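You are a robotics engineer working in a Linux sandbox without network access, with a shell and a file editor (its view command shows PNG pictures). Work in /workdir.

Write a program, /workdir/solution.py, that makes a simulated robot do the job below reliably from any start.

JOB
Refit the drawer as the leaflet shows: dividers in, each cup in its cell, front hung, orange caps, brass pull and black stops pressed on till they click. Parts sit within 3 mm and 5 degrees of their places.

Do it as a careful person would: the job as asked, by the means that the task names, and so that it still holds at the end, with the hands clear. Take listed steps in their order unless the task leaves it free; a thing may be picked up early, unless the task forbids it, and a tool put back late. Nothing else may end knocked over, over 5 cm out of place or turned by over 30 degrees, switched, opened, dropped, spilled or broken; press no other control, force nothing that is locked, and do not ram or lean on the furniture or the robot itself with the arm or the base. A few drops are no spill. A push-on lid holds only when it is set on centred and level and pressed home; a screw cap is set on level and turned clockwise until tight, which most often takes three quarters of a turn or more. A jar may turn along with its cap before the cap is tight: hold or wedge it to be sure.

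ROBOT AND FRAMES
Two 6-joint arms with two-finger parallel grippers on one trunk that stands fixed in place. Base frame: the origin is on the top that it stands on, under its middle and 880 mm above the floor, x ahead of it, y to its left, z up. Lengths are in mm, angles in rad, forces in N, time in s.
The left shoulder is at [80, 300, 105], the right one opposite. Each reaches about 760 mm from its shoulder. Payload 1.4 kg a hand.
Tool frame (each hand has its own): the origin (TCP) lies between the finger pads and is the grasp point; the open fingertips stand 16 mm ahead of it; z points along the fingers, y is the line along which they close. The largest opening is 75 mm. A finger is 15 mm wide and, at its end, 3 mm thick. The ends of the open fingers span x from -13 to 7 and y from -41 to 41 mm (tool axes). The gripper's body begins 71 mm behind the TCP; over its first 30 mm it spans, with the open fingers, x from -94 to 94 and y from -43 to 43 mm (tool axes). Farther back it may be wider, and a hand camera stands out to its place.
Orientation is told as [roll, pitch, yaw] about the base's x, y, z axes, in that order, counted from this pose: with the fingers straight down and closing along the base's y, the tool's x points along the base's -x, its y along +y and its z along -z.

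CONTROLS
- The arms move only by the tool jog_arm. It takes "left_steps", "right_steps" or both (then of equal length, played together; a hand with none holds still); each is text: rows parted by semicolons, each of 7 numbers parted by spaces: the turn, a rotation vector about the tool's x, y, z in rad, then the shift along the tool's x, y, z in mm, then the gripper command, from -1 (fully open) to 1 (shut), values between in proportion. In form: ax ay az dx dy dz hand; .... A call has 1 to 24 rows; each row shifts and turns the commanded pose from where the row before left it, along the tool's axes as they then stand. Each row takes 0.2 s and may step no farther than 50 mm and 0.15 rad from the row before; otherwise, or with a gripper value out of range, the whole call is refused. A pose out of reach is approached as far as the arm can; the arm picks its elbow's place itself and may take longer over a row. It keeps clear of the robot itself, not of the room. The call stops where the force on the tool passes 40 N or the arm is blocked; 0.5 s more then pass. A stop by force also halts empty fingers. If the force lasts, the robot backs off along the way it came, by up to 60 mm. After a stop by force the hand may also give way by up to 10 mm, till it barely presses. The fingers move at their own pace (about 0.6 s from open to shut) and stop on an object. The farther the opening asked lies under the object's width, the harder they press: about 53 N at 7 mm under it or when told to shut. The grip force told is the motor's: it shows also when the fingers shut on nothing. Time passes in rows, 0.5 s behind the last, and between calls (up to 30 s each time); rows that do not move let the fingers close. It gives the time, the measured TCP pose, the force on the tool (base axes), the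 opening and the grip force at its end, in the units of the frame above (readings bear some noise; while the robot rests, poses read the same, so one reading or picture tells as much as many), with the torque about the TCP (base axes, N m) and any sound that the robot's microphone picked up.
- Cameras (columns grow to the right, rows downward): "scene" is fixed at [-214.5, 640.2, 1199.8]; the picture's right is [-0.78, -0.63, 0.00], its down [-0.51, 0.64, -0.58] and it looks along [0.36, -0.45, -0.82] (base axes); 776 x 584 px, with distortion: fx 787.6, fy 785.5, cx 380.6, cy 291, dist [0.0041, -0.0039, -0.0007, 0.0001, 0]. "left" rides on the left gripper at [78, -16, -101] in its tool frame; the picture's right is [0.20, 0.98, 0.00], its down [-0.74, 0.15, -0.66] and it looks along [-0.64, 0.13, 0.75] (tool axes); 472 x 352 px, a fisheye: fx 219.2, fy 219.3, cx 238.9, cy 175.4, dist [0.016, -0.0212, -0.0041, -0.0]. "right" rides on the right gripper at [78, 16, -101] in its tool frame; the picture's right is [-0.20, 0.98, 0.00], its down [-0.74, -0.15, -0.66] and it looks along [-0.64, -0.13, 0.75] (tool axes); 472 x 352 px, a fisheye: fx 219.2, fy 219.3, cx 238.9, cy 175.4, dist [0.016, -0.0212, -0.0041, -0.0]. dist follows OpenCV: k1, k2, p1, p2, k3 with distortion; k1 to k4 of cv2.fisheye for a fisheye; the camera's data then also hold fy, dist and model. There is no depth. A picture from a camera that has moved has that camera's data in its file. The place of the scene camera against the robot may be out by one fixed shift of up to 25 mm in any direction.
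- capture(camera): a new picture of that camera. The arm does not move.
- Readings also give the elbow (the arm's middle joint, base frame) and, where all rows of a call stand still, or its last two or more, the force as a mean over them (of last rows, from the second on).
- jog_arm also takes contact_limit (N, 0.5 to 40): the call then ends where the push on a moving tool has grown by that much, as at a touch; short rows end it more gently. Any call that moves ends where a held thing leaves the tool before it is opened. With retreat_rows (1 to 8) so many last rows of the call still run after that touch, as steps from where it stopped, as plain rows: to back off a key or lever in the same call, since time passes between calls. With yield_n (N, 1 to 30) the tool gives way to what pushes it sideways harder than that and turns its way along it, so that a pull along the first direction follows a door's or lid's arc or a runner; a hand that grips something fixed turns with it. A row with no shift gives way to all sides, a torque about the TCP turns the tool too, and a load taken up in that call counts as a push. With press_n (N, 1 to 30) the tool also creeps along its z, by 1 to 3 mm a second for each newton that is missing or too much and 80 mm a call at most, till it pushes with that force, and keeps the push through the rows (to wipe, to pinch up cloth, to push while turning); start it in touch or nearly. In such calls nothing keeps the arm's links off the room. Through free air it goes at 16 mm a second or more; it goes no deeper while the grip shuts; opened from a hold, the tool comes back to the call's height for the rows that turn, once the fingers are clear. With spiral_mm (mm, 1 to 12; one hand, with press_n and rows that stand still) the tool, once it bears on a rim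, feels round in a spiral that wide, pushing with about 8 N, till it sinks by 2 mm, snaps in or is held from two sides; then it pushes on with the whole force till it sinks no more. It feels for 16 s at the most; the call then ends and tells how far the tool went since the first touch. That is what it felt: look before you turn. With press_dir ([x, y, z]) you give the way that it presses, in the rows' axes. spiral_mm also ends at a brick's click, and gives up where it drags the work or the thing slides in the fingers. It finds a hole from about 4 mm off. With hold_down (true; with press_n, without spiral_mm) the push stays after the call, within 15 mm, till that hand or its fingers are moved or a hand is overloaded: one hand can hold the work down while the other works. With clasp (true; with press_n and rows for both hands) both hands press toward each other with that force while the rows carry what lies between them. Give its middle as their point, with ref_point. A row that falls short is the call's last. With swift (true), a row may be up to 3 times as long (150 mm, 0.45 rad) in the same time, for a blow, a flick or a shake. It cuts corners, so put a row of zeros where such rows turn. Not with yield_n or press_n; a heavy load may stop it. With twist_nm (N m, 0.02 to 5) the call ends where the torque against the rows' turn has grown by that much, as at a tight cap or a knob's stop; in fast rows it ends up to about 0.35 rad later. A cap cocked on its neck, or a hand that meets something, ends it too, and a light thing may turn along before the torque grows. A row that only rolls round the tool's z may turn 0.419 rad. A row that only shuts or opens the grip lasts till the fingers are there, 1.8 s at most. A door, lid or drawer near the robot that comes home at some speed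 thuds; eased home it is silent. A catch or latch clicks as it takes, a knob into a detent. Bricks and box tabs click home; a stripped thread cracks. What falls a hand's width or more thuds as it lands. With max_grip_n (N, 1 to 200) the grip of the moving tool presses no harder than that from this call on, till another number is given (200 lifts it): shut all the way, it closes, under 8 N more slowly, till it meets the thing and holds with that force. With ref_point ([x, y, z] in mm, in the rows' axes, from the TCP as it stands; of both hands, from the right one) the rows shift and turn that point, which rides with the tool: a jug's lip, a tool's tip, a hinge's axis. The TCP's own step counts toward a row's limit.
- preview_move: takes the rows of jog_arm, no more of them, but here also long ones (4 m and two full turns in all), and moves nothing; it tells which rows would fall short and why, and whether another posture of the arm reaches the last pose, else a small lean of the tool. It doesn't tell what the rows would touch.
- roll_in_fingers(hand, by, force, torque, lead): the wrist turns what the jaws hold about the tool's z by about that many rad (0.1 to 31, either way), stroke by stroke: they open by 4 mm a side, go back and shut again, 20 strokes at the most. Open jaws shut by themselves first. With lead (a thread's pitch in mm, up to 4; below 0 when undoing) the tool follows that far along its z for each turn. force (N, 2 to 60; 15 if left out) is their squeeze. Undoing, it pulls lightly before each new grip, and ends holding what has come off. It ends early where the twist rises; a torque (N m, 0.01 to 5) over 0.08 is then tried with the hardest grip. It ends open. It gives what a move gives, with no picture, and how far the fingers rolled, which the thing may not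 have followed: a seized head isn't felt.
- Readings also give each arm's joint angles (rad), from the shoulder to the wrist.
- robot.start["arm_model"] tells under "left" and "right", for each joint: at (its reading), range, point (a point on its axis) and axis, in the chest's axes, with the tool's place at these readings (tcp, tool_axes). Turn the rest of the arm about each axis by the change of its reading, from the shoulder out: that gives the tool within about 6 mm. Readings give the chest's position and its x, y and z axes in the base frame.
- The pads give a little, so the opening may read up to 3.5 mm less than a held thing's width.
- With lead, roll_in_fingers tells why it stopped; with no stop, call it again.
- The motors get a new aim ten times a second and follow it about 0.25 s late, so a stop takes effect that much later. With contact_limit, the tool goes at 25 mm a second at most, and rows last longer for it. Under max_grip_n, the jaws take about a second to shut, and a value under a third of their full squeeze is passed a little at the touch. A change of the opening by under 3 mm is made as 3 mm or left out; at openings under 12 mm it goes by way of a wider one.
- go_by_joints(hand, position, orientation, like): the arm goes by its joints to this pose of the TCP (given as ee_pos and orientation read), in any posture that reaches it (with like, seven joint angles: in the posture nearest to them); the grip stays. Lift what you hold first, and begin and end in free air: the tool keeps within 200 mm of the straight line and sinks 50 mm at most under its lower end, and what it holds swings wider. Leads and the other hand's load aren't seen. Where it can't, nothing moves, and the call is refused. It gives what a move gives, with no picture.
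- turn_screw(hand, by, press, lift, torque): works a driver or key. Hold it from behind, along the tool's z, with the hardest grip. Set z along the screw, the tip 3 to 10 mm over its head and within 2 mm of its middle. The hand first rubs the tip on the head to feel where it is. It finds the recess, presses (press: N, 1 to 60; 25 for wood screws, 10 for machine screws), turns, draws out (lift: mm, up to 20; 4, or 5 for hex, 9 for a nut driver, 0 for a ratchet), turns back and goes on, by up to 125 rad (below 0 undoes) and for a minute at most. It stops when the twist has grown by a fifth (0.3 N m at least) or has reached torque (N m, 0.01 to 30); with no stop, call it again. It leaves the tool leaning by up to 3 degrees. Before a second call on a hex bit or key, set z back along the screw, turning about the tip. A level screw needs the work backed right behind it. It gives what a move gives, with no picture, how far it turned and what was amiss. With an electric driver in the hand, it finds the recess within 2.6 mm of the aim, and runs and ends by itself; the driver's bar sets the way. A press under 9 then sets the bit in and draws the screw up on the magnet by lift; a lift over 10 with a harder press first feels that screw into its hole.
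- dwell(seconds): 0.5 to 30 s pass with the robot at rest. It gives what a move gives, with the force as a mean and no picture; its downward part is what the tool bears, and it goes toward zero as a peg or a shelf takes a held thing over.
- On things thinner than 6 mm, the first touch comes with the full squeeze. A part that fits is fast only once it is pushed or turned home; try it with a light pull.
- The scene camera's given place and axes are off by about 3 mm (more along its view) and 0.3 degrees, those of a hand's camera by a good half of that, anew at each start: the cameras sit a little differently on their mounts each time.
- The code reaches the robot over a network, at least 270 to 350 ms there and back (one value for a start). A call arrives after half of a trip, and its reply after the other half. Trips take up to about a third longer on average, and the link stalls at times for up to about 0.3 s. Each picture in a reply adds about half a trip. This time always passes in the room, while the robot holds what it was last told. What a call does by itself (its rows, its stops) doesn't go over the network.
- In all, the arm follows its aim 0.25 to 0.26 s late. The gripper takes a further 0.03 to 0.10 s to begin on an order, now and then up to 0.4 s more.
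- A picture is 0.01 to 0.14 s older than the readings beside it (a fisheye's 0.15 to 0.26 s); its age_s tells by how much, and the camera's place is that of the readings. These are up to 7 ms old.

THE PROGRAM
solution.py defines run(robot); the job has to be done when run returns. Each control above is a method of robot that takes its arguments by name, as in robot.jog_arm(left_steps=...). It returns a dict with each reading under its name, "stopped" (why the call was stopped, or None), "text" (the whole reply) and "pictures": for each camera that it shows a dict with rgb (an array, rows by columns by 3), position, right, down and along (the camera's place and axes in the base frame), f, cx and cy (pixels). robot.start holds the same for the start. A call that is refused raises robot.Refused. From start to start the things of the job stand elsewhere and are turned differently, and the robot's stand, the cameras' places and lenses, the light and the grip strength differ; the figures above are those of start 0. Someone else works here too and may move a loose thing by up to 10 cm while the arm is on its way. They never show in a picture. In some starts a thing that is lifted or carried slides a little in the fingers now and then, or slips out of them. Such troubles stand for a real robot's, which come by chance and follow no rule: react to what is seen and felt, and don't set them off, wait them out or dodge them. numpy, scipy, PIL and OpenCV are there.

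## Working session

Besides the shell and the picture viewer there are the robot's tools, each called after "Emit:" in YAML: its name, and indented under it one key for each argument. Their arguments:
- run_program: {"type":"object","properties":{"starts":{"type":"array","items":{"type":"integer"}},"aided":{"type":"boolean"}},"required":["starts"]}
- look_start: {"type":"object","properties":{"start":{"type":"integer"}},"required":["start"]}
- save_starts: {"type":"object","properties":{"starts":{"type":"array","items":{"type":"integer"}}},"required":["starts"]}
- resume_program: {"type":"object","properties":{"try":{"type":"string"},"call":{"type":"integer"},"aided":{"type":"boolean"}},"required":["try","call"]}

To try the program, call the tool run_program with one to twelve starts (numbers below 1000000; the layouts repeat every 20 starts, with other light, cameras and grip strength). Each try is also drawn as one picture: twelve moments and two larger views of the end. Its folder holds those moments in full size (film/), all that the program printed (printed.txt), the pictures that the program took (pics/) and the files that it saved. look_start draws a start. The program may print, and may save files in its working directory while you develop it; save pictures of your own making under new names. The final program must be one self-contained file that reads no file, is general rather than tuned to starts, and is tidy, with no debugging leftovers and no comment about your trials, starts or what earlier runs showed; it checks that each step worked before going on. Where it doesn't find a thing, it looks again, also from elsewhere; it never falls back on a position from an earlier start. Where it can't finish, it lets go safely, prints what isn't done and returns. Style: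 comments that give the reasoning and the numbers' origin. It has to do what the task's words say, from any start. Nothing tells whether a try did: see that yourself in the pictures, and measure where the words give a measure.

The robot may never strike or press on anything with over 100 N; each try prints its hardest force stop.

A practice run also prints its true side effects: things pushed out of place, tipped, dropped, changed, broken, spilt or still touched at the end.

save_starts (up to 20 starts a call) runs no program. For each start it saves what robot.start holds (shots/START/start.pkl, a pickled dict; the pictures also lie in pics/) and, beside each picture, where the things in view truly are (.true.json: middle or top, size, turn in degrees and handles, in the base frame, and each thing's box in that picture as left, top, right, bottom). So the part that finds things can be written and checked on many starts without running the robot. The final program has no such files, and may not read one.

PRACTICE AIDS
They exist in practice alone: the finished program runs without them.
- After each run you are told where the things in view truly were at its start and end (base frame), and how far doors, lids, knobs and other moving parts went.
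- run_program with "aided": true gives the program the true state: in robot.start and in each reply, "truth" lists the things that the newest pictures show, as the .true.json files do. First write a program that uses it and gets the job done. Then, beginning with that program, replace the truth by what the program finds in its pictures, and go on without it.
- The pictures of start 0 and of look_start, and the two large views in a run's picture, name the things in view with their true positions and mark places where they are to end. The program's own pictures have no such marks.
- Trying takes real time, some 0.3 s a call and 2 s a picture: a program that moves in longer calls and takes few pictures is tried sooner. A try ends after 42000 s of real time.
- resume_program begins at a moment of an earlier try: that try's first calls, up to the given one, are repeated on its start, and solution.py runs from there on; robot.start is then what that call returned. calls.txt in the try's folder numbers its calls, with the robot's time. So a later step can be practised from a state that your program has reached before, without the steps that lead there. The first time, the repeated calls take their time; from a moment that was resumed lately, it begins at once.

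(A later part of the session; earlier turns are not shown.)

```bash
cd /workdir; cat src/f_skills.py
```

```text
# ---------------------------------------------------------------- handling

TIPS = 16               # mm that the fingertips stand ahead of the tool's origin
HARDEST_PUSH = 36       # N as read; at 40 the robot stops by itself
ATTEMPTS = 12           # at each step of the job
RELAY_COST = 4          # what a second grip counts, against the strains of a single one


def held_doubt(arm, slide=2.0, turn=0.03):
    """A held part can slide and turn only in the plane of the pads; it turns about their middle."""
    hand, lever = arm.hand.pose, np.eye(6)
    lever[:3, 3:] = np.cross(np.eye(3), arm.load.pose[:3, 3] - carry(hand, np.array([[0, 0, 6.0]]))).T
    return lever @ spread_of((slide, 0.8, slide), (0.008, turn, 0.006), hand[:3, :3]) @ lever.T


def sideways_doubt(arm):
    """One camera cannot tell how far off a small part is, so that stays as it was when taken."""
    ray = unit(arm.load.pose[:3, 3] - arm.camera()[:3, 3])
    spread = spread_of([1.5] * 3, [0.003] * 3)
    spread[:3, :3] -= (1.5 ** 2 - 0.1 ** 2) * np.outer(ray, ray)
    return spread


def offset(part, pose):
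    """How far the part's marks are from where pose would put them."""
    return carry(part.pose, part.marks) - carry(pose, part.marks)


class Fitter(Bench):

    # -- choosing an arm and a grip

    def strains(self, arm, part, hands, low, high, pressing=False):
        """For each pair of poses of a part and each hand on it (pose, opening): a cost of working
        between the two, which grows near a joint's limit and near things, or is endless."""
        poses, openings = (np.array(column) for column in zip(*hands))
        tools = (np.stack([low, high])[:, :, None] @ poses).reshape(2, -1, 4, 4)
        angles, openings = arm.solve(tools), np.tile(openings, len(low))
        margin, other = arm.margin(angles).min(0), self.other(arm)
        solids = self.obstacles(arm, but=[part, part.holders, other.hand, other.forearm])
        solids[solids[..., 2] < -0.99, 3] = -1e4    # the hand comes from above, so it gets under nothing
        costs = np.full(len(openings), np.inf)
        for opening in set(openings):
            usable = np.flatnonzero((openings == opening) & (margin > LIMIT_MARGIN))
            # The place of the fingers' ends is known best; the rest of the hand needs more room.
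            skin = arm.shape(opening).skin
            rooms = room(carry(tools[0, usable], skin), solids)
            clear = np.stack([rooms[:, skin[:, 2] > -30].min(1), rooms[:, skin[:, 2] <= -30].min(1) / 4])
            tight = np.maximum(10 - arm.elbow_room(angles[:, usable]).min(0), 0)
            # Far out, the arm is soft and its errors grow, and it is too weak to press things home.
            far = np.maximum(norm(tools[0, usable, :2, 3] - arm.pedestal.pose[:2, 3], axis=1) - 400, 0)
            # Beyond the drawer's other side it is in the other arm's way.
            across = np.maximum(-tools[0, usable, 1, 3] * arm.sign - 130, 0)
            cost = (0.02 / (margin[usable] - 0.05) + tight / 20 + far / (6 if pressing else 120)
                    + across / 10 + (1.5 / np.maximum(clear, 0.3)).sum(0))
            costs[usable] = np.where(clear.min(0) > 0.3, cost, np.inf)
        return costs.reshape(len(low), -1)

    def snags(self, arm, part, grip):
        """A further cost of taking a part with a grip: the camera must see it from there, and
        close to the arm's own base the robot has the last word."""
        tool = part.pose @ grip.taking
        eye = (raised(tool, 20) @ arm.seat())[:3, 3]
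        unseen = hidden(carry(part.pose, part.patches) - (0, 0, 7), eye, self.obstacles(arm, but=[part]))
        cost = 10 * (unseen.mean() > 0.5)
        if arm.elbow_room(arm.solve(tool)) > 15:
            return cost
        if arm.asked_opening != grip.wide:
            arm.set_opening(grip.wide)      # the robot judges by the fingers as they stand
        # The commands run ahead of the hand, so the pose should be allowed some mm nearer too.
        inward = unit((arm.pedestal.pose[:3, 3] - tool[:3, 3]) * (1, 1, 0))
        for spare, risk in ((16, 0), (12, 0.7), (8, 2), (4, 4), (0, 8)):
            if arm.can_take(frame(spare * inward) @ np.array([raised(tool, 35), tool])):
                return cost + risk
        return np.inf

    def resting_places(self, part, count):
        """Random free poses for a part: on its side of the board, or on the table ahead of the drawer."""
        around = self.fixed + [one for one in self.parts if one.found and not one.placed and one is not part]
        solids, rests = solids_of(around + [self.front] * self.front.placed), []
        foot = part.foot + 6 * np.sign(part.foot) - (0, 0, 1)
        for _ in range(int(part.size.max() / 12)):      # a long part fits in few places
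            places = np.vstack([RNG.uniform((-147, 170, BOARD), (200, 430, BOARD), (2000, 3)),
                                RNG.uniform((-230, -120, 0), (-180, 120, 0), (400, 3))])
            places[:, 1] *= np.sign(part.pose[1, 3])
            poses = frame(places, RNG.uniform(-np.pi, np.pi, (len(places), 1)) * (0, 0, 1))
            # It needs 6 mm more ground than the least, and 13 mm to everything else.
            poses = poses[room(carry(poses, foot), self.board.solids()).max(1) < 0]
            for points in (part.marks, part.skin[::3]):
                poses = poses[room(carry(poses, points) + (0, 0, 13), solids).min(1) > 12.9]
            rests += list(poses)
        return RNG.permutation(np.reshape(rests, (-1, 4, 4)))[:count]

    def choose_move(self, part, goal, direct):
        """The arm, grip and pose for a part's next move, and whether that pose is its goal.

        Where no single grip serves, or direct is false, the part is put down to be taken anew.
        """
        goals = part.alike(goal)

        def taking(arm, grips, poses):
            hands = [(grip.taking, grip.wide) for grip in grips]
            costs = self.strains(arm, part, hands, poses, raised(poses, part.lift)) + [grip.cost for grip in grips]
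            return np.where(np.outer(poses[:, 2, 2] < 0.9, [grip.inside for grip in grips]), np.inf, costs)

        def fitting(arm, grips):
            hands = [(grip.pose, grip.narrow) for grip in grips]
            return self.strains(arm, part, hands, goals, goals @ part.entry[0], bool(part.pokes))

        def first_allowed(moves, limit):
            for cost, arm, grip, pose, final in sorted(moves, key=lambda move: move[0])[:30]:
                stations = np.array([pose @ part.entry[0] if final else raised(pose, part.lift), raised(pose, -8)])
                if cost < limit and arm.can_take(stations @ grip.pose):
                    return arm, grip, pose, final

        takes = [(arm, [Grip(inv(arm.in_hand), arm.grip.width)], [0]) for arm in self.arms if arm.load is part]
        for arm in self.arms * (not takes):
            costs = taking(arm, part.grips, part.pose[None])[0]
            costs += [cost < np.inf and self.snags(arm, part, grip) for cost, grip in zip(costs, part.grips)]
            usable = np.argsort(costs)[:np.isfinite(costs).sum()]
            takes += [(arm, [part.grips[i] for i in usable], costs[usable])] * bool(len(usable))
        directs = [(cost, arm, grips[grip], goals[turn], True) for arm, grips, take in takes
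                   for (turn, grip), cost in np.ndenumerate(take + fitting(arm, grips))]
        move = first_allowed(directs * direct, RELAY_COST)
        if move:
            return move
        plain = sorted(part.grips, key=lambda grip: grip.cost)[:48]
        rests = self.resting_places(part, 12000 // len(plain))
        if part.pose[2, 2] < 0.5:
            fall = max(part.falls, key=lambda fall: np.abs(fall[2, :3]) @ np.abs(part.pose[2, :3]))
            rests = np.vstack([rests, rests[rests[:, 2, 3] == BOARD] @ fall])
        # Where it could be taken from there but not fitted, one more relay is reckoned with.
        onward = np.min([taking(arm, plain, rests) + np.minimum(fitting(arm, plain).min(0), 5 * RELAY_COST)
                         for arm in self.arms], (0, 2))
        # A long part is hard to swing round.
        onward += RELAY_COST + norm(gap(rests, goal)[:, 3:], axis=1) * part.size.max() / 2000
        relays, rests, onward = [], part.alike(rests), np.repeat(onward, len(goals))
        for arm, grips, take in takes:
            hands = [(grip.pose, grip.wide) for grip in grips[:48 // len(goals)]]
            costs = self.strains(arm, part, hands, rests, raised(rests, part.lift)) + take[:len(hands)]
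            relays += [(cost + onward[rest], arm, grips[grip], rests[rest], False)
                       for (rest, grip), cost in np.ndenumerate(costs)]
        for moves in (relays + directs * direct, relays, directs):
            move = first_allowed(moves, np.inf)
            if move:
                return move
        part.found = any(arm.load is part for arm in self.arms)     # perhaps it was mistaken
        raise Setback("no grip on the %s can be reached" % part.name)

    # -- taking and letting go

    def pick(self, arm, part, grip):
        """Grip the part and lift it clear of its neighbours."""
        grip.cost += 1      # should this fail, another grip gets its turn
        # From so far above the grip, the tips clear the part's top by 6 mm.
        above = carry(part.pose, part.skin)[:, 2].max() - (part.pose @ grip.pose)[2, 3] + TIPS + 6
        arm.set_opening(grip.wide, max_grip_n=200)
        self.descend(arm, raised(part.pose @ grip.taking, above + 14))
        part.known = False
        for _ in range(3):
            expected = part.pose
            arm.approach([raised(expected @ grip.taking, above)])
            seen = self.search(part, [self.look(arm)], resting_doubt(part, 4)) > part.least_fit
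            part.found = seen and np.abs(offset(part, expected)).max() < 6
            if part.found or not seen:
                break
        if not part.found:
            raise Setback("the %s is not where it was" % part.name)
        tool, arm.grip, arm.work = part.pose @ grip.taking, grip, part
        arm.approach([raised(tool, above), tool], speed=24)
        arm.relax()
        if arm.hand.pose[2, 3] > tool[2, 3] + 6:
            raise Setback("the fingers do not come down over the %s" % part.name)
        arm.set_opening(0, max_grip_n=part.squeeze)
        if not arm.holds(part):
            part.found = False
            raise Setback("the fingers missed the %s" % part.name)
        # The pads have centred and squared it; only an offset in their plane is left.
        away = gap(np.eye(4), inv(tool) @ arm.tool()) * (1, 0, 1, 0, 1, 0)
        arm.load, arm.in_hand = part, inv(grip.pose @ frame(away[:3], away[3:]))
        grip.cost -= 1
        self.rise(arm, part.lift)

    def release(self, arm):
        """Let go without pressing, and lift the fingertips clear of the part."""
        part, arm.load = arm.load, None
        arm.relax()
        arm.set_opening(arm.grip.narrow, max_grip_n=200)
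        self.rise(arm, part.lift)

    def set_down(self, arm, pose):
        """Stand the held part on a free place."""
        part = arm.load
        self.descend(arm, raised(pose, part.lift) @ inv(arm.in_hand))
        arm.slide(raised(pose, 20) @ inv(arm.in_hand), 60)
        self.track(arm, [self.look(arm)])
        arm.approach([raised(pose, h) @ inv(arm.in_hand) for h in (8, -5)], free=False)
        self.release(arm)
        part.pose = motion(gap(pose, part.pose) * (1, 1, 0, 0, 0, 1), pose[:3, 3]) @ pose
        part.found = self.search(part, [self.look(arm)], resting_doubt(part, 4), 4) > part.least_fit

    def put_away(self, arm):
        """Get rid of the held part: on a free place if one can be reached, else on what is below."""
        part, hand = arm.load, [(inv(arm.in_hand), arm.grip.narrow)]
        rests = self.resting_places(part, 500)
        costs = self.strains(arm, part, hand, rests, raised(rests, part.lift))[:, 0]
        if np.isfinite(costs).any():
            return self.set_down(arm, rests[costs.argmin()])
        under = self.obstacles(arm, but=[part])
        drop = next(h for h in range(0, 500, 2) if room(carry(raised(part.pose, -h), part.skin), under).min() < 1)
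        arm.slide(raised(arm.tool(), -drop - 2), SLOW, free=False)
        self.release(arm)
        part.found = False

    # -- fitting

    def track(self, arm, views):
        """Measure how the held part lies in the hand; search farther if it may have slid."""
        part = arm.load
        if not arm.holds(part):
            raise Setback("the %s has left the fingers" % part.name)
        if part.small:
            # Its few edges would fit in many places, so it is not searched for, and it is
            # kept in the pads' middle.
            self.measure(part, views, sideways_doubt(arm))
            arm.learn_seat()
            middle = frame((0, -(arm.in_hand @ arm.grip.pose)[1, 3], 0))
            return self.put(part, arm.hand.pose @ middle @ arm.in_hand)
        fit = self.measure(part, views, held_doubt(arm))
        for slide, turn, tries in ((4, 0.06, 4), (8, 0.25, 26)):
            before = part.pose
            if fit < PART_SURE:
                better = self.search(part, views, held_doubt(arm, slide, turn), tries)
                if better > fit + 0.03:
                    fit = better
                else:
                    self.put(part, before)
        if fit > PART_SURE and len(views) > 1:
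            arm.learn_seat()

    def watch(self, arm):
        self.track(arm, [self.look(one) for one in ([arm] if arm.load.small else self.arms)])

    def align(self, arm, pose):
        """Hold the part at pose, and learn from there how it lies in the hand."""
        for _ in range(4):
            arm.approach([pose @ inv(arm.in_hand)])
            self.watch(arm)
            if np.abs(offset(arm.load, pose) * (1, 1, 0.5)).max() < 1.6:
                return

    def stir(self, arm, pose):
        """Press lightly and move the held part round pose, first toward its lower side.

        Its friction keeps it some 4 mm behind the command.
        """
        part = arm.load
        shares = np.linspace(0, 1, 25)
        turns = np.arctan2(-part.pose[2, 1], -part.pose[2, 0]) + np.r_[0, shares * 4 * np.pi, 0]
        spiral = np.r_[0.8, 0.5 + shares / 2, 0] * [np.cos(turns), np.sin(turns), 0 * turns]
        poses = pose @ frame(spiral.T * (*part.sway, 0))
        arm.follow(arm.reach(poses @ inv(arm.in_hand)), SLOW, push=2.0, free=False)

    def lower(self, arm, goal):
        """Take the held part in along its entry and on down. Gives False where it is held up."""
        part, entered = arm.load, goal @ arm.load.entry[-1]

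        def height():
            return offset(part, goal)[:, 2].max()

        arm.approach(goal @ part.entry[1:] @ inv(arm.in_hand), free=False)
        if height() > part.gate - 4:
            arm.slide(entered @ inv(arm.in_hand), SLOW, push=3.0, free=False)
        # A part that catches at one end turns in the fingers, which only a picture tells.
        self.watch(arm)
        if part.pokes:
            # A push fit is not stirred, for its stud would lever it round in the fingers.
            too_low = part.gate - height()
            arm.slide(raised(goal, 2) @ inv(arm.in_hand), SLOW, push=8.0, free=False)
            on = np.abs(offset(part, goal)).max() < 4 or part.snapped
            if part.small and not on and abs(too_low) < 3.5 and height() > part.gate - 5:
                # It stands on the stud's top, whose height tells how far from the camera it is.
                ray = part.pose[:3, 3] - arm.camera()[:3, 3]
                self.put(part, frame(ray * too_low / ray[2]) @ part.pose)
            return on
        if height() > part.gate - 3:
            self.stir(arm, entered)
            self.watch(arm)
            if height() > part.gate - 3:
                return False
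        while height() > 2.5:
            before = height()
            arm.slide(raised(goal, max(before - 14, 0)) @ inv(arm.in_hand), SLOW, push=part.drag, free=False)
            if height() > max(before - 3, 6):
                self.stir(arm, raised(goal, height() - 3))
            if height() > before - 3:
                break
        return height() < 6     # nothing is left to catch on so low

    def press(self, part):
        """Push a part that sits on its stud home with the shut fingertips, harder until it snaps.

        In the grip it would slide from about 23 N on.
        """
        hands, pose = [(poke.pose, 0) for poke in part.pokes], part.pose
        pokes = [(cost + poke.cost, arm, poke) for arm in self.arms for poke, cost
                 in zip(part.pokes, self.strains(arm, part, hands, pose[None], raised(pose, 30)[None], True)[0])]
        _, arm, poke = min(pokes, key=lambda one: one[0])
        poke.cost += 0.5        # should this fail, another gets its turn
        tool, arm.work = pose @ poke.pose, part
        arm.set_opening(0)
        self.descend(arm, raised(tool, 30))
        for _ in range(2):
            arm.approach([raised(tool, 10)])
            self.look(arm)
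        arm.approach([raised(tool, 10), tool], free=False)
        angles = arm.reach([tool])
        for force in range(6, 62, 4):
            # The links bend by about 1 mm for each 4 N; deeper than that, the tips have slid off.
            slid = arm.tool()[2, 3] < tool[2, 3] - 7 - force / 4
            if part.snapped or slid or arm.force[2] > HARDEST_PUSH:
                break
            arm.follow(angles, 5, push=force, free=False)
        arm.relax()
        self.rise(arm, 30)

    def insert(self, arm, goal):
        """Bring the held part to its goal, while the other hand's camera watches."""
        part, helper = arm.load, self.other(arm)
        self.descend(arm, goal @ part.entry[0] @ inv(arm.in_hand))
        view = self.look(arm)
        self.track(arm, [view])
        if not part.small:
            helper.set_opening(0)
            works = np.array([goal @ part.entry[1], goal, raised(goal, part.lift)]) @ inv(arm.in_hand)
            self.view_of(helper, part, held_doubt(arm), [view], works)
        # Where the middle fails, four points round it are tried, farther out at each go.
        angles = RNG.uniform(0, np.pi) + np.array([0, 0.5, 1, 1.5]) * np.pi
        ring = np.stack([np.cos(angles), np.sin(angles), 0 * angles], 1) * (1.3 + 0.7 * part.goes)
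        for aim in [goal, goal, *frame(ring) @ goal]:
            self.align(arm, aim @ part.entry[1])
            if self.lower(arm, aim):
                return self.release(arm)
            arm.relax()
            arm.lift(max(part.entry[1, 2, 3] - offset(part, goal)[:, 2].mean(), 0) + 3)
        raise Setback("the %s does not go in" % part.name)

    def seated(self, part, goal):
        """Tell by the cameras whether a part that was let go sits in its place."""
        goals = part.alike(goal)
        goal, doubt = goals[norm(gap(goals, part.pose)[:, 3:], axis=1).argmin()], spread_of([2] * 3, [0.02] * 3)
        arms = sorted(self.arms, key=lambda arm: arm.work is not part)
        views = [self.look(arm) for arm in arms[:2 - part.small]]
        for arm in (None, *arms):
            if arm:
                views.append(self.view_of(arm, part, doubt, views))
            part.found = self.search(part, views, doubt, 2) > PART_SEEN
            errors = offset(part, goal)
            # Grooves, cells and studs let it come down so far only in its place.
            down = errors[:, 2].mean() < (4.5 if part.pokes else 2.5)
            if part.snapped or (part.found and down and np.abs(errors).max() < 4.5):
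                part.pose, part.found = goal, True
                return True
        return False

    def recover(self):
        """After a setback: tell what the hands still hold, and bring them up into free air."""
        for arm in self.arms:
            if arm.load and arm.load.snapped:
                self.release(arm)
            if arm.load and not arm.holds(arm.load):
                arm.load.found, arm.load.fell, arm.load = False, True, None
            if not arm.load and arm.asked_opening == 0 and arm.opening > 1:
                arm.set_opening(min(arm.opening + 9, 75), max_grip_n=200)
            if arm.hand.pose[2, 3] < 130 or not arm.synced:
                arm.lift(max(135 - arm.hand.pose[2, 3], 25))

    def advance(self, part, goal):
        """Bring a part one station nearer to its goal."""
        if part.placed:
            return
        held = any(arm.load for arm in self.arms)
        if not held and part.found and norm(part.pose[:3, 3] - goal[:3, 3]) < 10:
            if self.seated(part, goal):
                if part.pokes and not part.snapped:
                    self.make_way()
                    self.press(part)
                part.known = part.placed = part.snapped or not part.pokes
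                return
        self.make_way()
        if not part.found:
            self.find(part)
        # A grip that has failed twice is given up.
        part.goes = part.goes + 1 if held else 0
        if part.goes > 2:
            return self.put_away(self.left if self.left.load else self.right)
        arm, grip, pose, final = self.choose_move(part, goal, part.goes < 2)
        if not held:
            self.pick(arm, part, grip)
        (self.insert if final else self.set_down)(arm, pose)

    def install(self, part, goal):
        """Bring a part to its goal. With a second grip and a press that takes three stations."""
        for _ in range(6):
            self.advance(part, goal)
            if part.placed:
                return self.secure()
        raise Setback("the %s is not in its place" % part.name)

    def secure(self):
        """After a pop one of the push fits is loose, and it is the one that snaps when pressed again."""
        if not any(arm.popped for arm in self.arms):
            return
        self.left.popped = self.right.popped = False
        for part in self.parts:
            if part.placed and part.pokes:
                part.snapped, goal = False, part.pose
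                if self.seated(part, goal):
                    self.make_way()
                    self.press(part)
                else:
                    part.placed = part.known = False
                    self.persist(self.install, part, goal)
                if part.snapped:
                    return

    def persist(self, step, *arguments):
        """Do a step. After a setback, get clear and take it up again."""
        for attempt in range(ATTEMPTS):
            try:
                if attempt:
                    self.recover()
                return step(*arguments)
            except TROUBLES as setback:
                self.note(setback)
        raise Setback("one step failed %d times" % ATTEMPTS)

    def note(self, setback):
        print("Setback: %s." % setback)
```

```bash
cd /workdir; cat src/d_arm.py
```

```text
# ---------------------------------------------------------------- arms

JOINTS = [0, 1, 3, 4, 5, 6]     # the readings' third angle is always zero
ROW_TIME = 0.2

# Per joint, from the shoulder out.
STIFFNESS = np.array([85, 85, 85, 10, 10, 10]) * 1e3        # N mm per rad of command error
FRICTION = np.array([6, 17, 15, 12, 11, 10]) * 1e-3         # rad of command error before it moves
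PLAY = np.array([2.9, 0.8, 0.5, 1.7, 1.7, 2.3]) * 1e-3      # rad that the link trails the motor
DELAY = np.array([0.08, 0.08, 0.08, 0.2, 0.2, 0.2])         # s that it trails a moving command
RUN_UP = np.array([14, 0, 0, 0, -24, 24]) * 1e-3            # rad, for joints that a descent leaves still

# What the pictures teach about an arm, and how far each figure may be out at first: the base's
# shift and turn against the kit, the joints' zeros, their sag per 100 mm of the hand's lever,
# the camera's seat, and an error of each joint that holds only near the present posture.
ZERO, SAG, SEAT, NEAR = (slice(i, i + 6) for i in range(6, 30, 6))
DOUBT = np.array([30, 30, 8, 0.02, 0.02, 0.08] + [0.01, 0.02, 0.02, 0.045, 0.045, 0.045]
                 + [1e-4, 0.004, 0.004, 0.015, 0.015, 0.005] + [1.5, 1.5, 2, 0.003, 0.003, 0.003]
                 + [0.0015, 0.0015, 0.0015, 0.0025, 0.0025, 0.0025])
VIEW_NOISE = spread_of([0.15] * 3, [0.001] * 3)     # what the edge model itself is out by


class Arm:
    """One arm. Its angles are the motors' readings, less the play."""

    def __init__(self, robot, side):
        self.robot, self.side, self.sign = robot, side, 1 if side == "left" else -1
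        start, model = robot.start, robot.start["arm_model"][side]
        chest = np.array(start["chest position"])
        self.rest = np.array(model["at"])[JOINTS]
        self.limits = np.array(model["range"])[JOINTS].T
        self.points = np.array(model["point"])[JOINTS] + chest
        self.axes = unit(np.array(model["axis"])[JOINTS])
        self.screws = np.zeros((6, 4, 4))
        self.screws[:, :3, :3] = np.cross(np.eye(3), self.axes[:, None])
        self.screws[:, :3, 3] = np.cross(self.points, self.axes)
        self.rest_tool = frame(model["tcp"] + chest, turn_of(np.array(model["tool_axes"]).T))
        self.lens = Lens(start["pictures"][side])
        self.mount = inv(self.told_pose(start)) @ camera_pose(start["pictures"][side])
        self.state, self.spread = np.zeros(30), np.diag(DOUBT ** 2)
        self.state[0] = -300        # first guess: the drawer is amid the space that both hands reach
        self.motors, self.play = np.array(start[side + "_joint angles"])[JOINTS], np.zeros(6)
        # Per joint, how far the command must lead: a part for either way, and one that changes
        # sign with the way. Their spread is in units of one move's scatter.
        self.leads = np.stack([np.zeros(6), FRICTION + PLAY], 1)
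        self.lead_spread = np.tile(np.diag([2.0, 0.7]), (6, 1, 1))
        self.tie, self.ties, self.settled = self.mount, 0, False
        self.popped = False                 # a push fit was heard to come loose
        self.work = self.load = None        # the part that it last touched, and the one that it holds
        self.in_hand = self.grip = self.hand_opening = None
        self.forearm = Thing("forearm")
        self.forearm.block((-40, 300), (-45, 45), (-45, 70), spacing=60)
        self.pedestal = Thing("pedestal")
        self.pedestal.block((-50, 50), (-50, 50), (0, 150), spacing=60)
        x, y, _ = -self.points[0]           # the robot's mast, between the two pedestals
        self.pedestal.block((x - 60, x + 50), (y - 50, y + 50), (0, 600), spacing=60)
        self.read(start)
        self.command, self.synced, self.asked_opening = self.motors, False, self.opening
        self.seen_at = self.home = self.angles

    # -- kinematics

    def chain(self, angles):
        """The model's tool pose and Jacobian in the robot's frame, and the joints' places."""
        change = (angles - self.rest)[..., None, None]
        steps = (np.eye(4) + np.sin(change) * self.screws
                 + (1 - np.cos(change)) * (self.screws @ self.screws))
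        links = [steps[..., 0, :, :]]
        for joint in range(1, 6):
            links.append(links[-1] @ steps[..., joint, :, :])
        tool, links = links[-1] @ self.rest_tool, np.stack(links, -3)
        axes = (links[..., :3, :3] @ self.axes[..., None])[..., 0]
        places = carry(links, self.points[:, None])[..., 0, :]
        slopes = np.concatenate([np.cross(axes, tool[..., None, :3, 3] - places), axes], -1)
        return tool, np.swapaxes(slopes, -1, -2), places

    def model(self, angles):
        return self.chain(angles)[0]

    def tool(self, angles=None, state=None):
        """Where the tool truly is, in the kit's frame, by what the pictures have taught."""
        angles = self.angles if angles is None else angles
        state = self.state if state is None else state
        levers = (self.chain(angles)[1][..., 2, :] - self.chain(self.rest)[1][2]) / 100
        true = angles + state[..., ZERO] + state[..., SAG] * levers + state[..., NEAR]
        return self.base(state) @ self.model(true)

    @staticmethod
    def base(state):
        return frame(turn=state[..., 3:6]) @ frame(state[..., :3])

    def seat(self, state=None):
        seat = (self.state if state is None else state)[..., SEAT]
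        return self.mount @ frame(seat[..., :3], seat[..., 3:])

    def camera(self, state=None):
        return self.tool(state=state) @ self.seat(state)

    def slopes(self, angles):
        """The Jacobian in the kit's axes."""
        return np.kron(np.eye(2), self.base(self.state)[:3, :3]) @ self.chain(angles + self.state[ZERO])[1]

    def solve(self, pose, guess=None):
        """Angles that put the tool at pose; not a number where there are none."""
        if guess is None:
            # Turn the resting posture toward the pose, and its last joint to the pose's yaw.
            local = inv(self.base(self.state)) @ pose
            offset = carry(local, np.array([[-44.0, 0, -180]]))[..., 0, :] - self.points[0]
            bearing = np.arctan2(offset[..., 1], offset[..., 0])
            yaw = np.arctan2(-local[..., 0, 1], local[..., 1, 1])
            guess = np.broadcast_to(self.rest, bearing.shape + (6,)).copy()
            guess[..., 0] = bearing * self.axes[0, 2]
            guess[..., 5] = (yaw - bearing + np.pi) % (2 * np.pi) - np.pi
        angles = np.broadcast_to(guess, pose.shape[:-2] + (6,)).copy()
        for _ in range(16):
            error = gap(self.tool(angles), pose)[..., None]
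            step = np.linalg.solve(self.slopes(angles) + 1e-9 * np.eye(6), error)[..., 0]
            size = np.abs(step).max(-1, keepdims=True)
            angles += step * np.minimum(1, 0.4 / (size + 1e-12))
            if size.max() < 2e-5:
                break
        return np.where(size < 1e-3, angles, np.nan)

    def margin(self, angles):
        """How far the nearest joint is from its limit; -1 where there are no angles."""
        free = np.minimum(angles - self.limits[0], self.limits[1] - angles).min(-1)
        return np.nan_to_num(free, nan=-1.0)

    def elbow_room(self, angles):
        """Roughly, the mm that hand, camera and load have to spare from the own base and upper arm."""
        tool, _, places = self.chain(angles)
        points, radii = np.array([(0, 0, -100), self.mount[:3, 3]]), [115, 70]
        if self.load:
            ends = carry(self.in_hand, self.load.skin[::10])
            points, radii = np.vstack([points, ends]), radii + [60] * len(ends)
        points, spare = carry(tool, points), []
        for low, high in ((places[..., 0, :] * (1, 1, 0), places[..., 1, :]),
                          (places[..., 1, :], places[..., 2, :])):
            bone, offset = (high - low)[..., None, :], points - low[..., None, :]
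            share = ((offset * bone).sum(-1) / (bone ** 2).sum(-1)).clip(0, 1)
            spare.append((norm(offset - share[..., None] * bone, axis=-1) - radii).min(-1))
        return np.minimum(*spare)

    # -- learning from pictures

    def camera_slopes(self):
        return gap(self.camera(), self.camera(self.state + 1e-5 * np.eye(30))).T / 1e-5

    def camera_spread(self):
        """Let the near errors fade with the way gone, and tell how unsure the camera's pose is."""
        keep = np.ones(30)
        keep[NEAR] = np.exp(-norm(self.angles - self.seen_at) / 0.6 - 0.03)
        self.state, self.seen_at = self.state * keep, self.angles
        self.spread = self.spread * np.outer(keep, keep) + np.diag(DOUBT ** 2 * (1 - keep ** 2))
        slopes = self.camera_slopes()
        return slopes @ self.spread @ slopes.T + VIEW_NOISE

    def learn(self, camera, information):
        """A Kalman step, given the camera's likeliest pose after a picture."""
        before = self.state
        for _ in range(3):
            slopes = self.camera_slopes()
            spread = slopes @ self.spread @ slopes.T + VIEW_NOISE
            gain = self.spread @ slopes.T @ inv(spread)
            self.state = before + gain @ (gap(self.camera(), camera) + slopes @ (self.state - before))
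        self.spread = self.spread - gain @ (spread - inv(inv(spread) + information)) @ gain.T
        self.update_bodies()

    def learn_seat(self):
        """The pads hold a part in their middle. Where it seems to be off, the camera's seat is."""
        slopes = np.zeros(30)
        slopes[SEAT][:3] = self.mount[1, :3]
        pull = self.spread @ slopes
        gain = pull / (slopes @ pull + 0.6 ** 2)        # one picture tells it to about 0.6 mm
        self.state = self.state - gain * (self.in_hand @ self.grip.pose)[1, 3]
        self.spread = self.spread - np.outer(gain, pull)
        self.in_hand = inv(self.tool()) @ self.load.pose
        self.update_bodies()

    # -- readings

    def told_pose(self, reply):
        turn = Rotation.from_euler("xyz", reply[self.side + "_orientation"]).as_rotvec()
        return frame(reply[self.side + "_ee_pos"], turn) @ DOWN

    def read(self, reply):
        self.opening, self.force = reply[self.side + "_opening"], reply[self.side + "_contact_force"]
        heard = reply.get("heard") or ""
        self.popped |= "pop" in heard
        if self.work and ("snap" in heard or "click" in heard):
            self.work.snapped = True
        self.read_pose(self.told_pose(reply), np.array(reply[self.side + "_joint angles"])[JOINTS])

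    def read_pose(self, told, motors):
        """Take the motors' angles from the told pose, which is steadier than their own readings."""
        for _ in range(3):
            tool, slopes, _ = self.chain(motors)
            motors = motors + np.linalg.solve(slopes, gap(tool, told))
        self.play = np.clip(self.play + motors - self.motors, -PLAY, PLAY)
        self.motors, self.angles = motors, motors - self.play
        self.update_bodies()

    def update_bodies(self):
        opening = round(self.opening)
        if opening != self.hand_opening:
            self.hand_opening, self.hand = opening, self.shape(opening)
            self.mask = self.lens.mask(make_hand(opening), self.mount)
        self.hand.pose = self.tool()
        elbow, wrist = carry(self.base(self.state), self.chain(self.angles)[2][2:4])
        x, y, z = wrist - elbow
        self.forearm.pose = upright(*elbow, np.arctan2(y, x)) @ frame(turn=(0, -np.arctan2(z, np.hypot(x, y)), 0))
        self.pedestal.pose = self.base(self.state) @ frame(self.points[0] * (1, 1, 0))
        if self.load:
            self.load.pose = self.hand.pose @ self.in_hand

    def bodies(self):
        return [self.hand, self.forearm, self.pedestal]

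    def skin(self):
        """Points on the hand and its load, in the tool's frame."""
        return np.vstack([self.hand.skin, carry(self.in_hand, self.load.skin)]) if self.load else self.hand.skin

    def shape(self, opening):
        """The gripper with its camera, a 20 mm cube on a stick."""
        hand = make_hand(opening)
        x, y, z = self.mount[:3, 3]
        hand.block((x - 13, x + 15), (y - 13, y + 13), (z + 9, z - 19), spacing=30)
        return hand

    def snap(self):
        """A picture. Its camera's place is the newest reading, by way of their mean tie at rest."""
        picture = self.robot.capture(camera=self.side)["pictures"][self.side]
        camera = camera_pose(picture)
        if self.settled:
            self.ties += 1
            step = gap(self.tie, inv(self.model(self.motors)) @ camera) / self.ties
            self.tie = motion(step, self.tie[:3, 3]) @ self.tie
        self.read_pose(camera @ inv(self.tie), self.motors)
        self.settled = False
        return picture["rgb"]

    # -- moving

    def rows(self, commands):
        poses = self.model(np.vstack([self.command, commands]))
        steps = inv(poses[:-1]) @ poses[1:]
        grip = np.full((len(steps), 1), np.clip(1 - self.asked_opening / 37.5, -1, 1))
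        table = np.hstack([turn_of(steps[:, :3, :3]), steps[:, :3, 3], grip])
        return {self.side + "_steps": "; ".join(" ".join("%.5f" % v for v in row) for row in table)}

    def can_follow(self, path, other=None, other_path=()):
        """Ask the robot, which knows best where it would meet itself. The other arm moves after."""
        path = path[::-1][::len(path) // 20 + 1][::-1]      # it takes 24 rows at most
        rows = self.rows(np.vstack([path] + [path[-1]] * len(other_path)))
        if len(other_path):
            rows.update(other.rows(np.vstack([other.command] * len(path) + [other_path])))
        try:
            return "fall short" not in self.robot.preview_move(**rows)["text"]
        except self.robot.Refused:
            return False

    def can_take(self, poses):
        """Whether the robot would go by its joints to the first tool pose, and on to the others."""
        stations = self.solve(poses)
        return self.margin(stations).min() > 0 and self.can_follow(
            np.vstack([np.linspace(self.angles, stations[0], 10)[1:], stations[1:]]))

    def send(self, commands, **options):
        """Command these motor angles, one set a row."""
        ends = np.vstack([self.command, np.clip(commands, *(self.limits + [[0.002], [-0.002]]))])
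        steps = gap(self.model(ends[:-1]), self.model(ends[1:]))
        rows = np.maximum(norm(steps[:, :3], axis=1) / 46, norm(steps[:, 3:], axis=1) / 0.14)
        commands = np.vstack([np.linspace(a, b, int(n) + 2)[1:]         # a row's limits: 50, 0.15
                              for a, b, n in zip(ends, ends[1:], rows)])
        for first in range(0, len(commands), 24):
            chunk = commands[first:first + 24]
            try:
                reply = self.robot.jog_arm(**self.rows(chunk), **options)
            except self.robot.Refused as refusal:
                raise Setback("a move was refused: %s" % refusal)
            self.command, self.settled = chunk[-1], False
            self.read(reply)
            if reply["stopped"] or "short" in reply["text"]:
                self.command, self.synced = self.motors, False
                raise Setback("the %s arm stopped: %s" % (self.side, reply["stopped"] or "no reach"))

    def sync(self):
        """In free air: set the command outright, since rows only tell changes of it."""
        pose = self.model(self.motors)
        turn = Rotation.from_matrix((pose @ DOWN)[:3, :3]).as_euler("xyz")
        try:
            reply = self.robot.go_by_joints(hand=self.side, position=pose[:3, 3].tolist(),
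                                            orientation=turn.tolist(),
                                            like=np.insert(self.motors, 2, 0).tolist())
        except self.robot.Refused:
            return
        self.command, self.synced = self.motors, True
        self.read(reply)

    def bearing(self, angles, force):
        """The command's lead that makes the soft joints push with force (N, kit's axes)."""
        return (np.swapaxes(self.slopes(angles)[..., :3, :], -1, -2) @ force[..., None])[..., 0] / STIFFNESS

    def follow(self, path, speed, settle=3, push=0.0, free=True):
        """Move along a path of angles, commanding ahead of friction and weight.

        speed (mm/s) and push (N, downward) hold for the whole path or for each of its points.
        The error left by a move through free air teaches how far ahead to command next time.
        """
        path = np.vstack([self.angles, path])
        # The way of the farthest point of the hand or of a divider, about 200 mm out.
        steps = gap(self.model(path[:-1]), self.model(path[1:]))
        ways = np.maximum(norm(steps[:, :3], axis=1), np.abs(np.diff(path, axis=0)).max(1) * 250)
        times = np.r_[0, np.cumsum(ways / speed + 1e-6)]
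        # An even pace with soft ends; these last longer for a fast move.
        even = np.ones(int(np.ceil(times[-1] / ROW_TIME)))
        eased = np.r_[0, np.cumsum(np.convolve(even, np.ones(2 + 2 * (np.min(speed) > 50))))]
        eased *= times[-1] / eased[-1]
        aims = np.stack([np.interp(eased, times, column) for column in path.T], 1)
        pushes = np.interp(eased, times[1:], np.broadcast_to(push, len(ways))) - self.weight()
        pace = np.vstack([aims[2:] - aims[:-2], np.zeros(6)]) / (2 * ROW_TIME)
        senses, sense, anchor, turned = [], np.zeros(6), aims[0].copy(), aims[0].copy()
        for aim in np.vstack([aims[2:], aims[-1]]):
            moving = (np.abs(aim - anchor) > 2e-3) | ((aim - anchor) * sense > 0)
            turned = np.where(moving & (np.sign(aim - anchor) != sense), anchor, turned)
            sense, anchor = np.where(moving, np.sign(aim - anchor), sense), np.where(moving, aim, anchor)
            senses.append(sense)
        commands = (aims[1:] + self.leads[:, 0] + np.array(senses) * self.leads[:, 1] + DELAY * pace
                    + self.bearing(aims[1:], pushes[1:, None] * (0, 0, -1)))
        self.send(np.vstack([commands] + [commands[-1]] * settle))
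        # The readings miss a turn back within the call, which takes up the play anew.
        sense = np.where(np.abs(aims[-1] - turned) > 8e-3, sense, 0)
        self.play = np.where(sense != 0, sense * PLAY, self.play)
        self.read_pose(self.model(self.motors), self.motors)
        self.lead_spread[:, 0, 0] += (norm(path[-1] - path[0]) / 0.8) ** 2 + 0.06
        self.settled = settle >= 3
        # Lag and friction leave the hand about 10 mm off at most.
        if free and norm(gap(self.model(aims[-1]), self.model(self.angles))[:3]) > 20:
            self.relax()
            self.synced = False
            raise Setback("the %s arm is held up" % self.side)
        if free and self.settled:
            basis = np.stack([np.abs(sense), sense], 1)
            pull = (self.lead_spread @ basis[..., None])[..., 0]
            gain = pull / ((pull * basis).sum(1, keepdims=True) + 1)
            self.leads += gain * np.clip(aims[-1] - self.angles, -0.025, 0.025)[:, None]
            self.lead_spread -= gain[:, :, None] * pull[:, None]

    def holds(self, part):
        """Whether the fingers stand as far apart as with this part between them."""
        return max(self.grip.width - part.give, 1) < self.opening < self.grip.width + 2

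    def weight(self):
        return self.load.weight if self.load else 0.0

    def reach(self, poses):
        """The angles, near the present ones, for these tool poses."""
        path = self.solve(np.array(poses), self.angles)
        if self.margin(path).min() < 0:
            raise Setback("the %s arm cannot reach" % self.side)
        return path

    def slide(self, pose, speed, **options):
        """Go straight to a tool pose."""
        self.follow(self.reach(straight(self.tool(), pose)), speed, **options)

    def approach(self, poses, speed=9, free=True):
        """Come down on the first tool pose, and go on through the others at speed.

        Small corrections are lost in the friction. So each joint takes a run-up, always from
        the same side, and trails its command as it did the time before.
        """
        onward = [pose for a, b in zip(poses, poses[1:]) for pose in straight(a, b)]
        path = self.reach([raised(poses[0], 8), poses[0]] + onward)
        path[0] += RUN_UP
        self.follow(path, np.r_[30, 16, [speed] * len(onward)], free=free)

    def lift(self, height):
        """Go straight up by height, slowly at first; where the arm ends, stop short of it."""
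        heights = np.linspace(0, height, int(height / 8) + 2)[1:]
        path = self.solve(np.array([raised(self.tool(), h) for h in heights]), self.angles)
        usable = np.logical_and.accumulate(self.margin(path) > 0)
        if usable.any():
            self.follow(path[usable], np.where(heights < 22, 25, 70)[usable])

    def relax(self):
        """Put each command in the middle of its joint's friction, so that nothing presses."""
        slack = self.angles + self.leads[:, 0] + self.bearing(self.angles, np.array([0, 0, self.weight()]))
        count = int(np.abs(slack - self.command).max() / 0.04) + 1
        self.send(np.linspace(self.command, slack, count + 1)[1:])

    def set_opening(self, opening, **options):
        self.asked_opening = opening
        self.send(np.array([self.command] * 3), **options)
```

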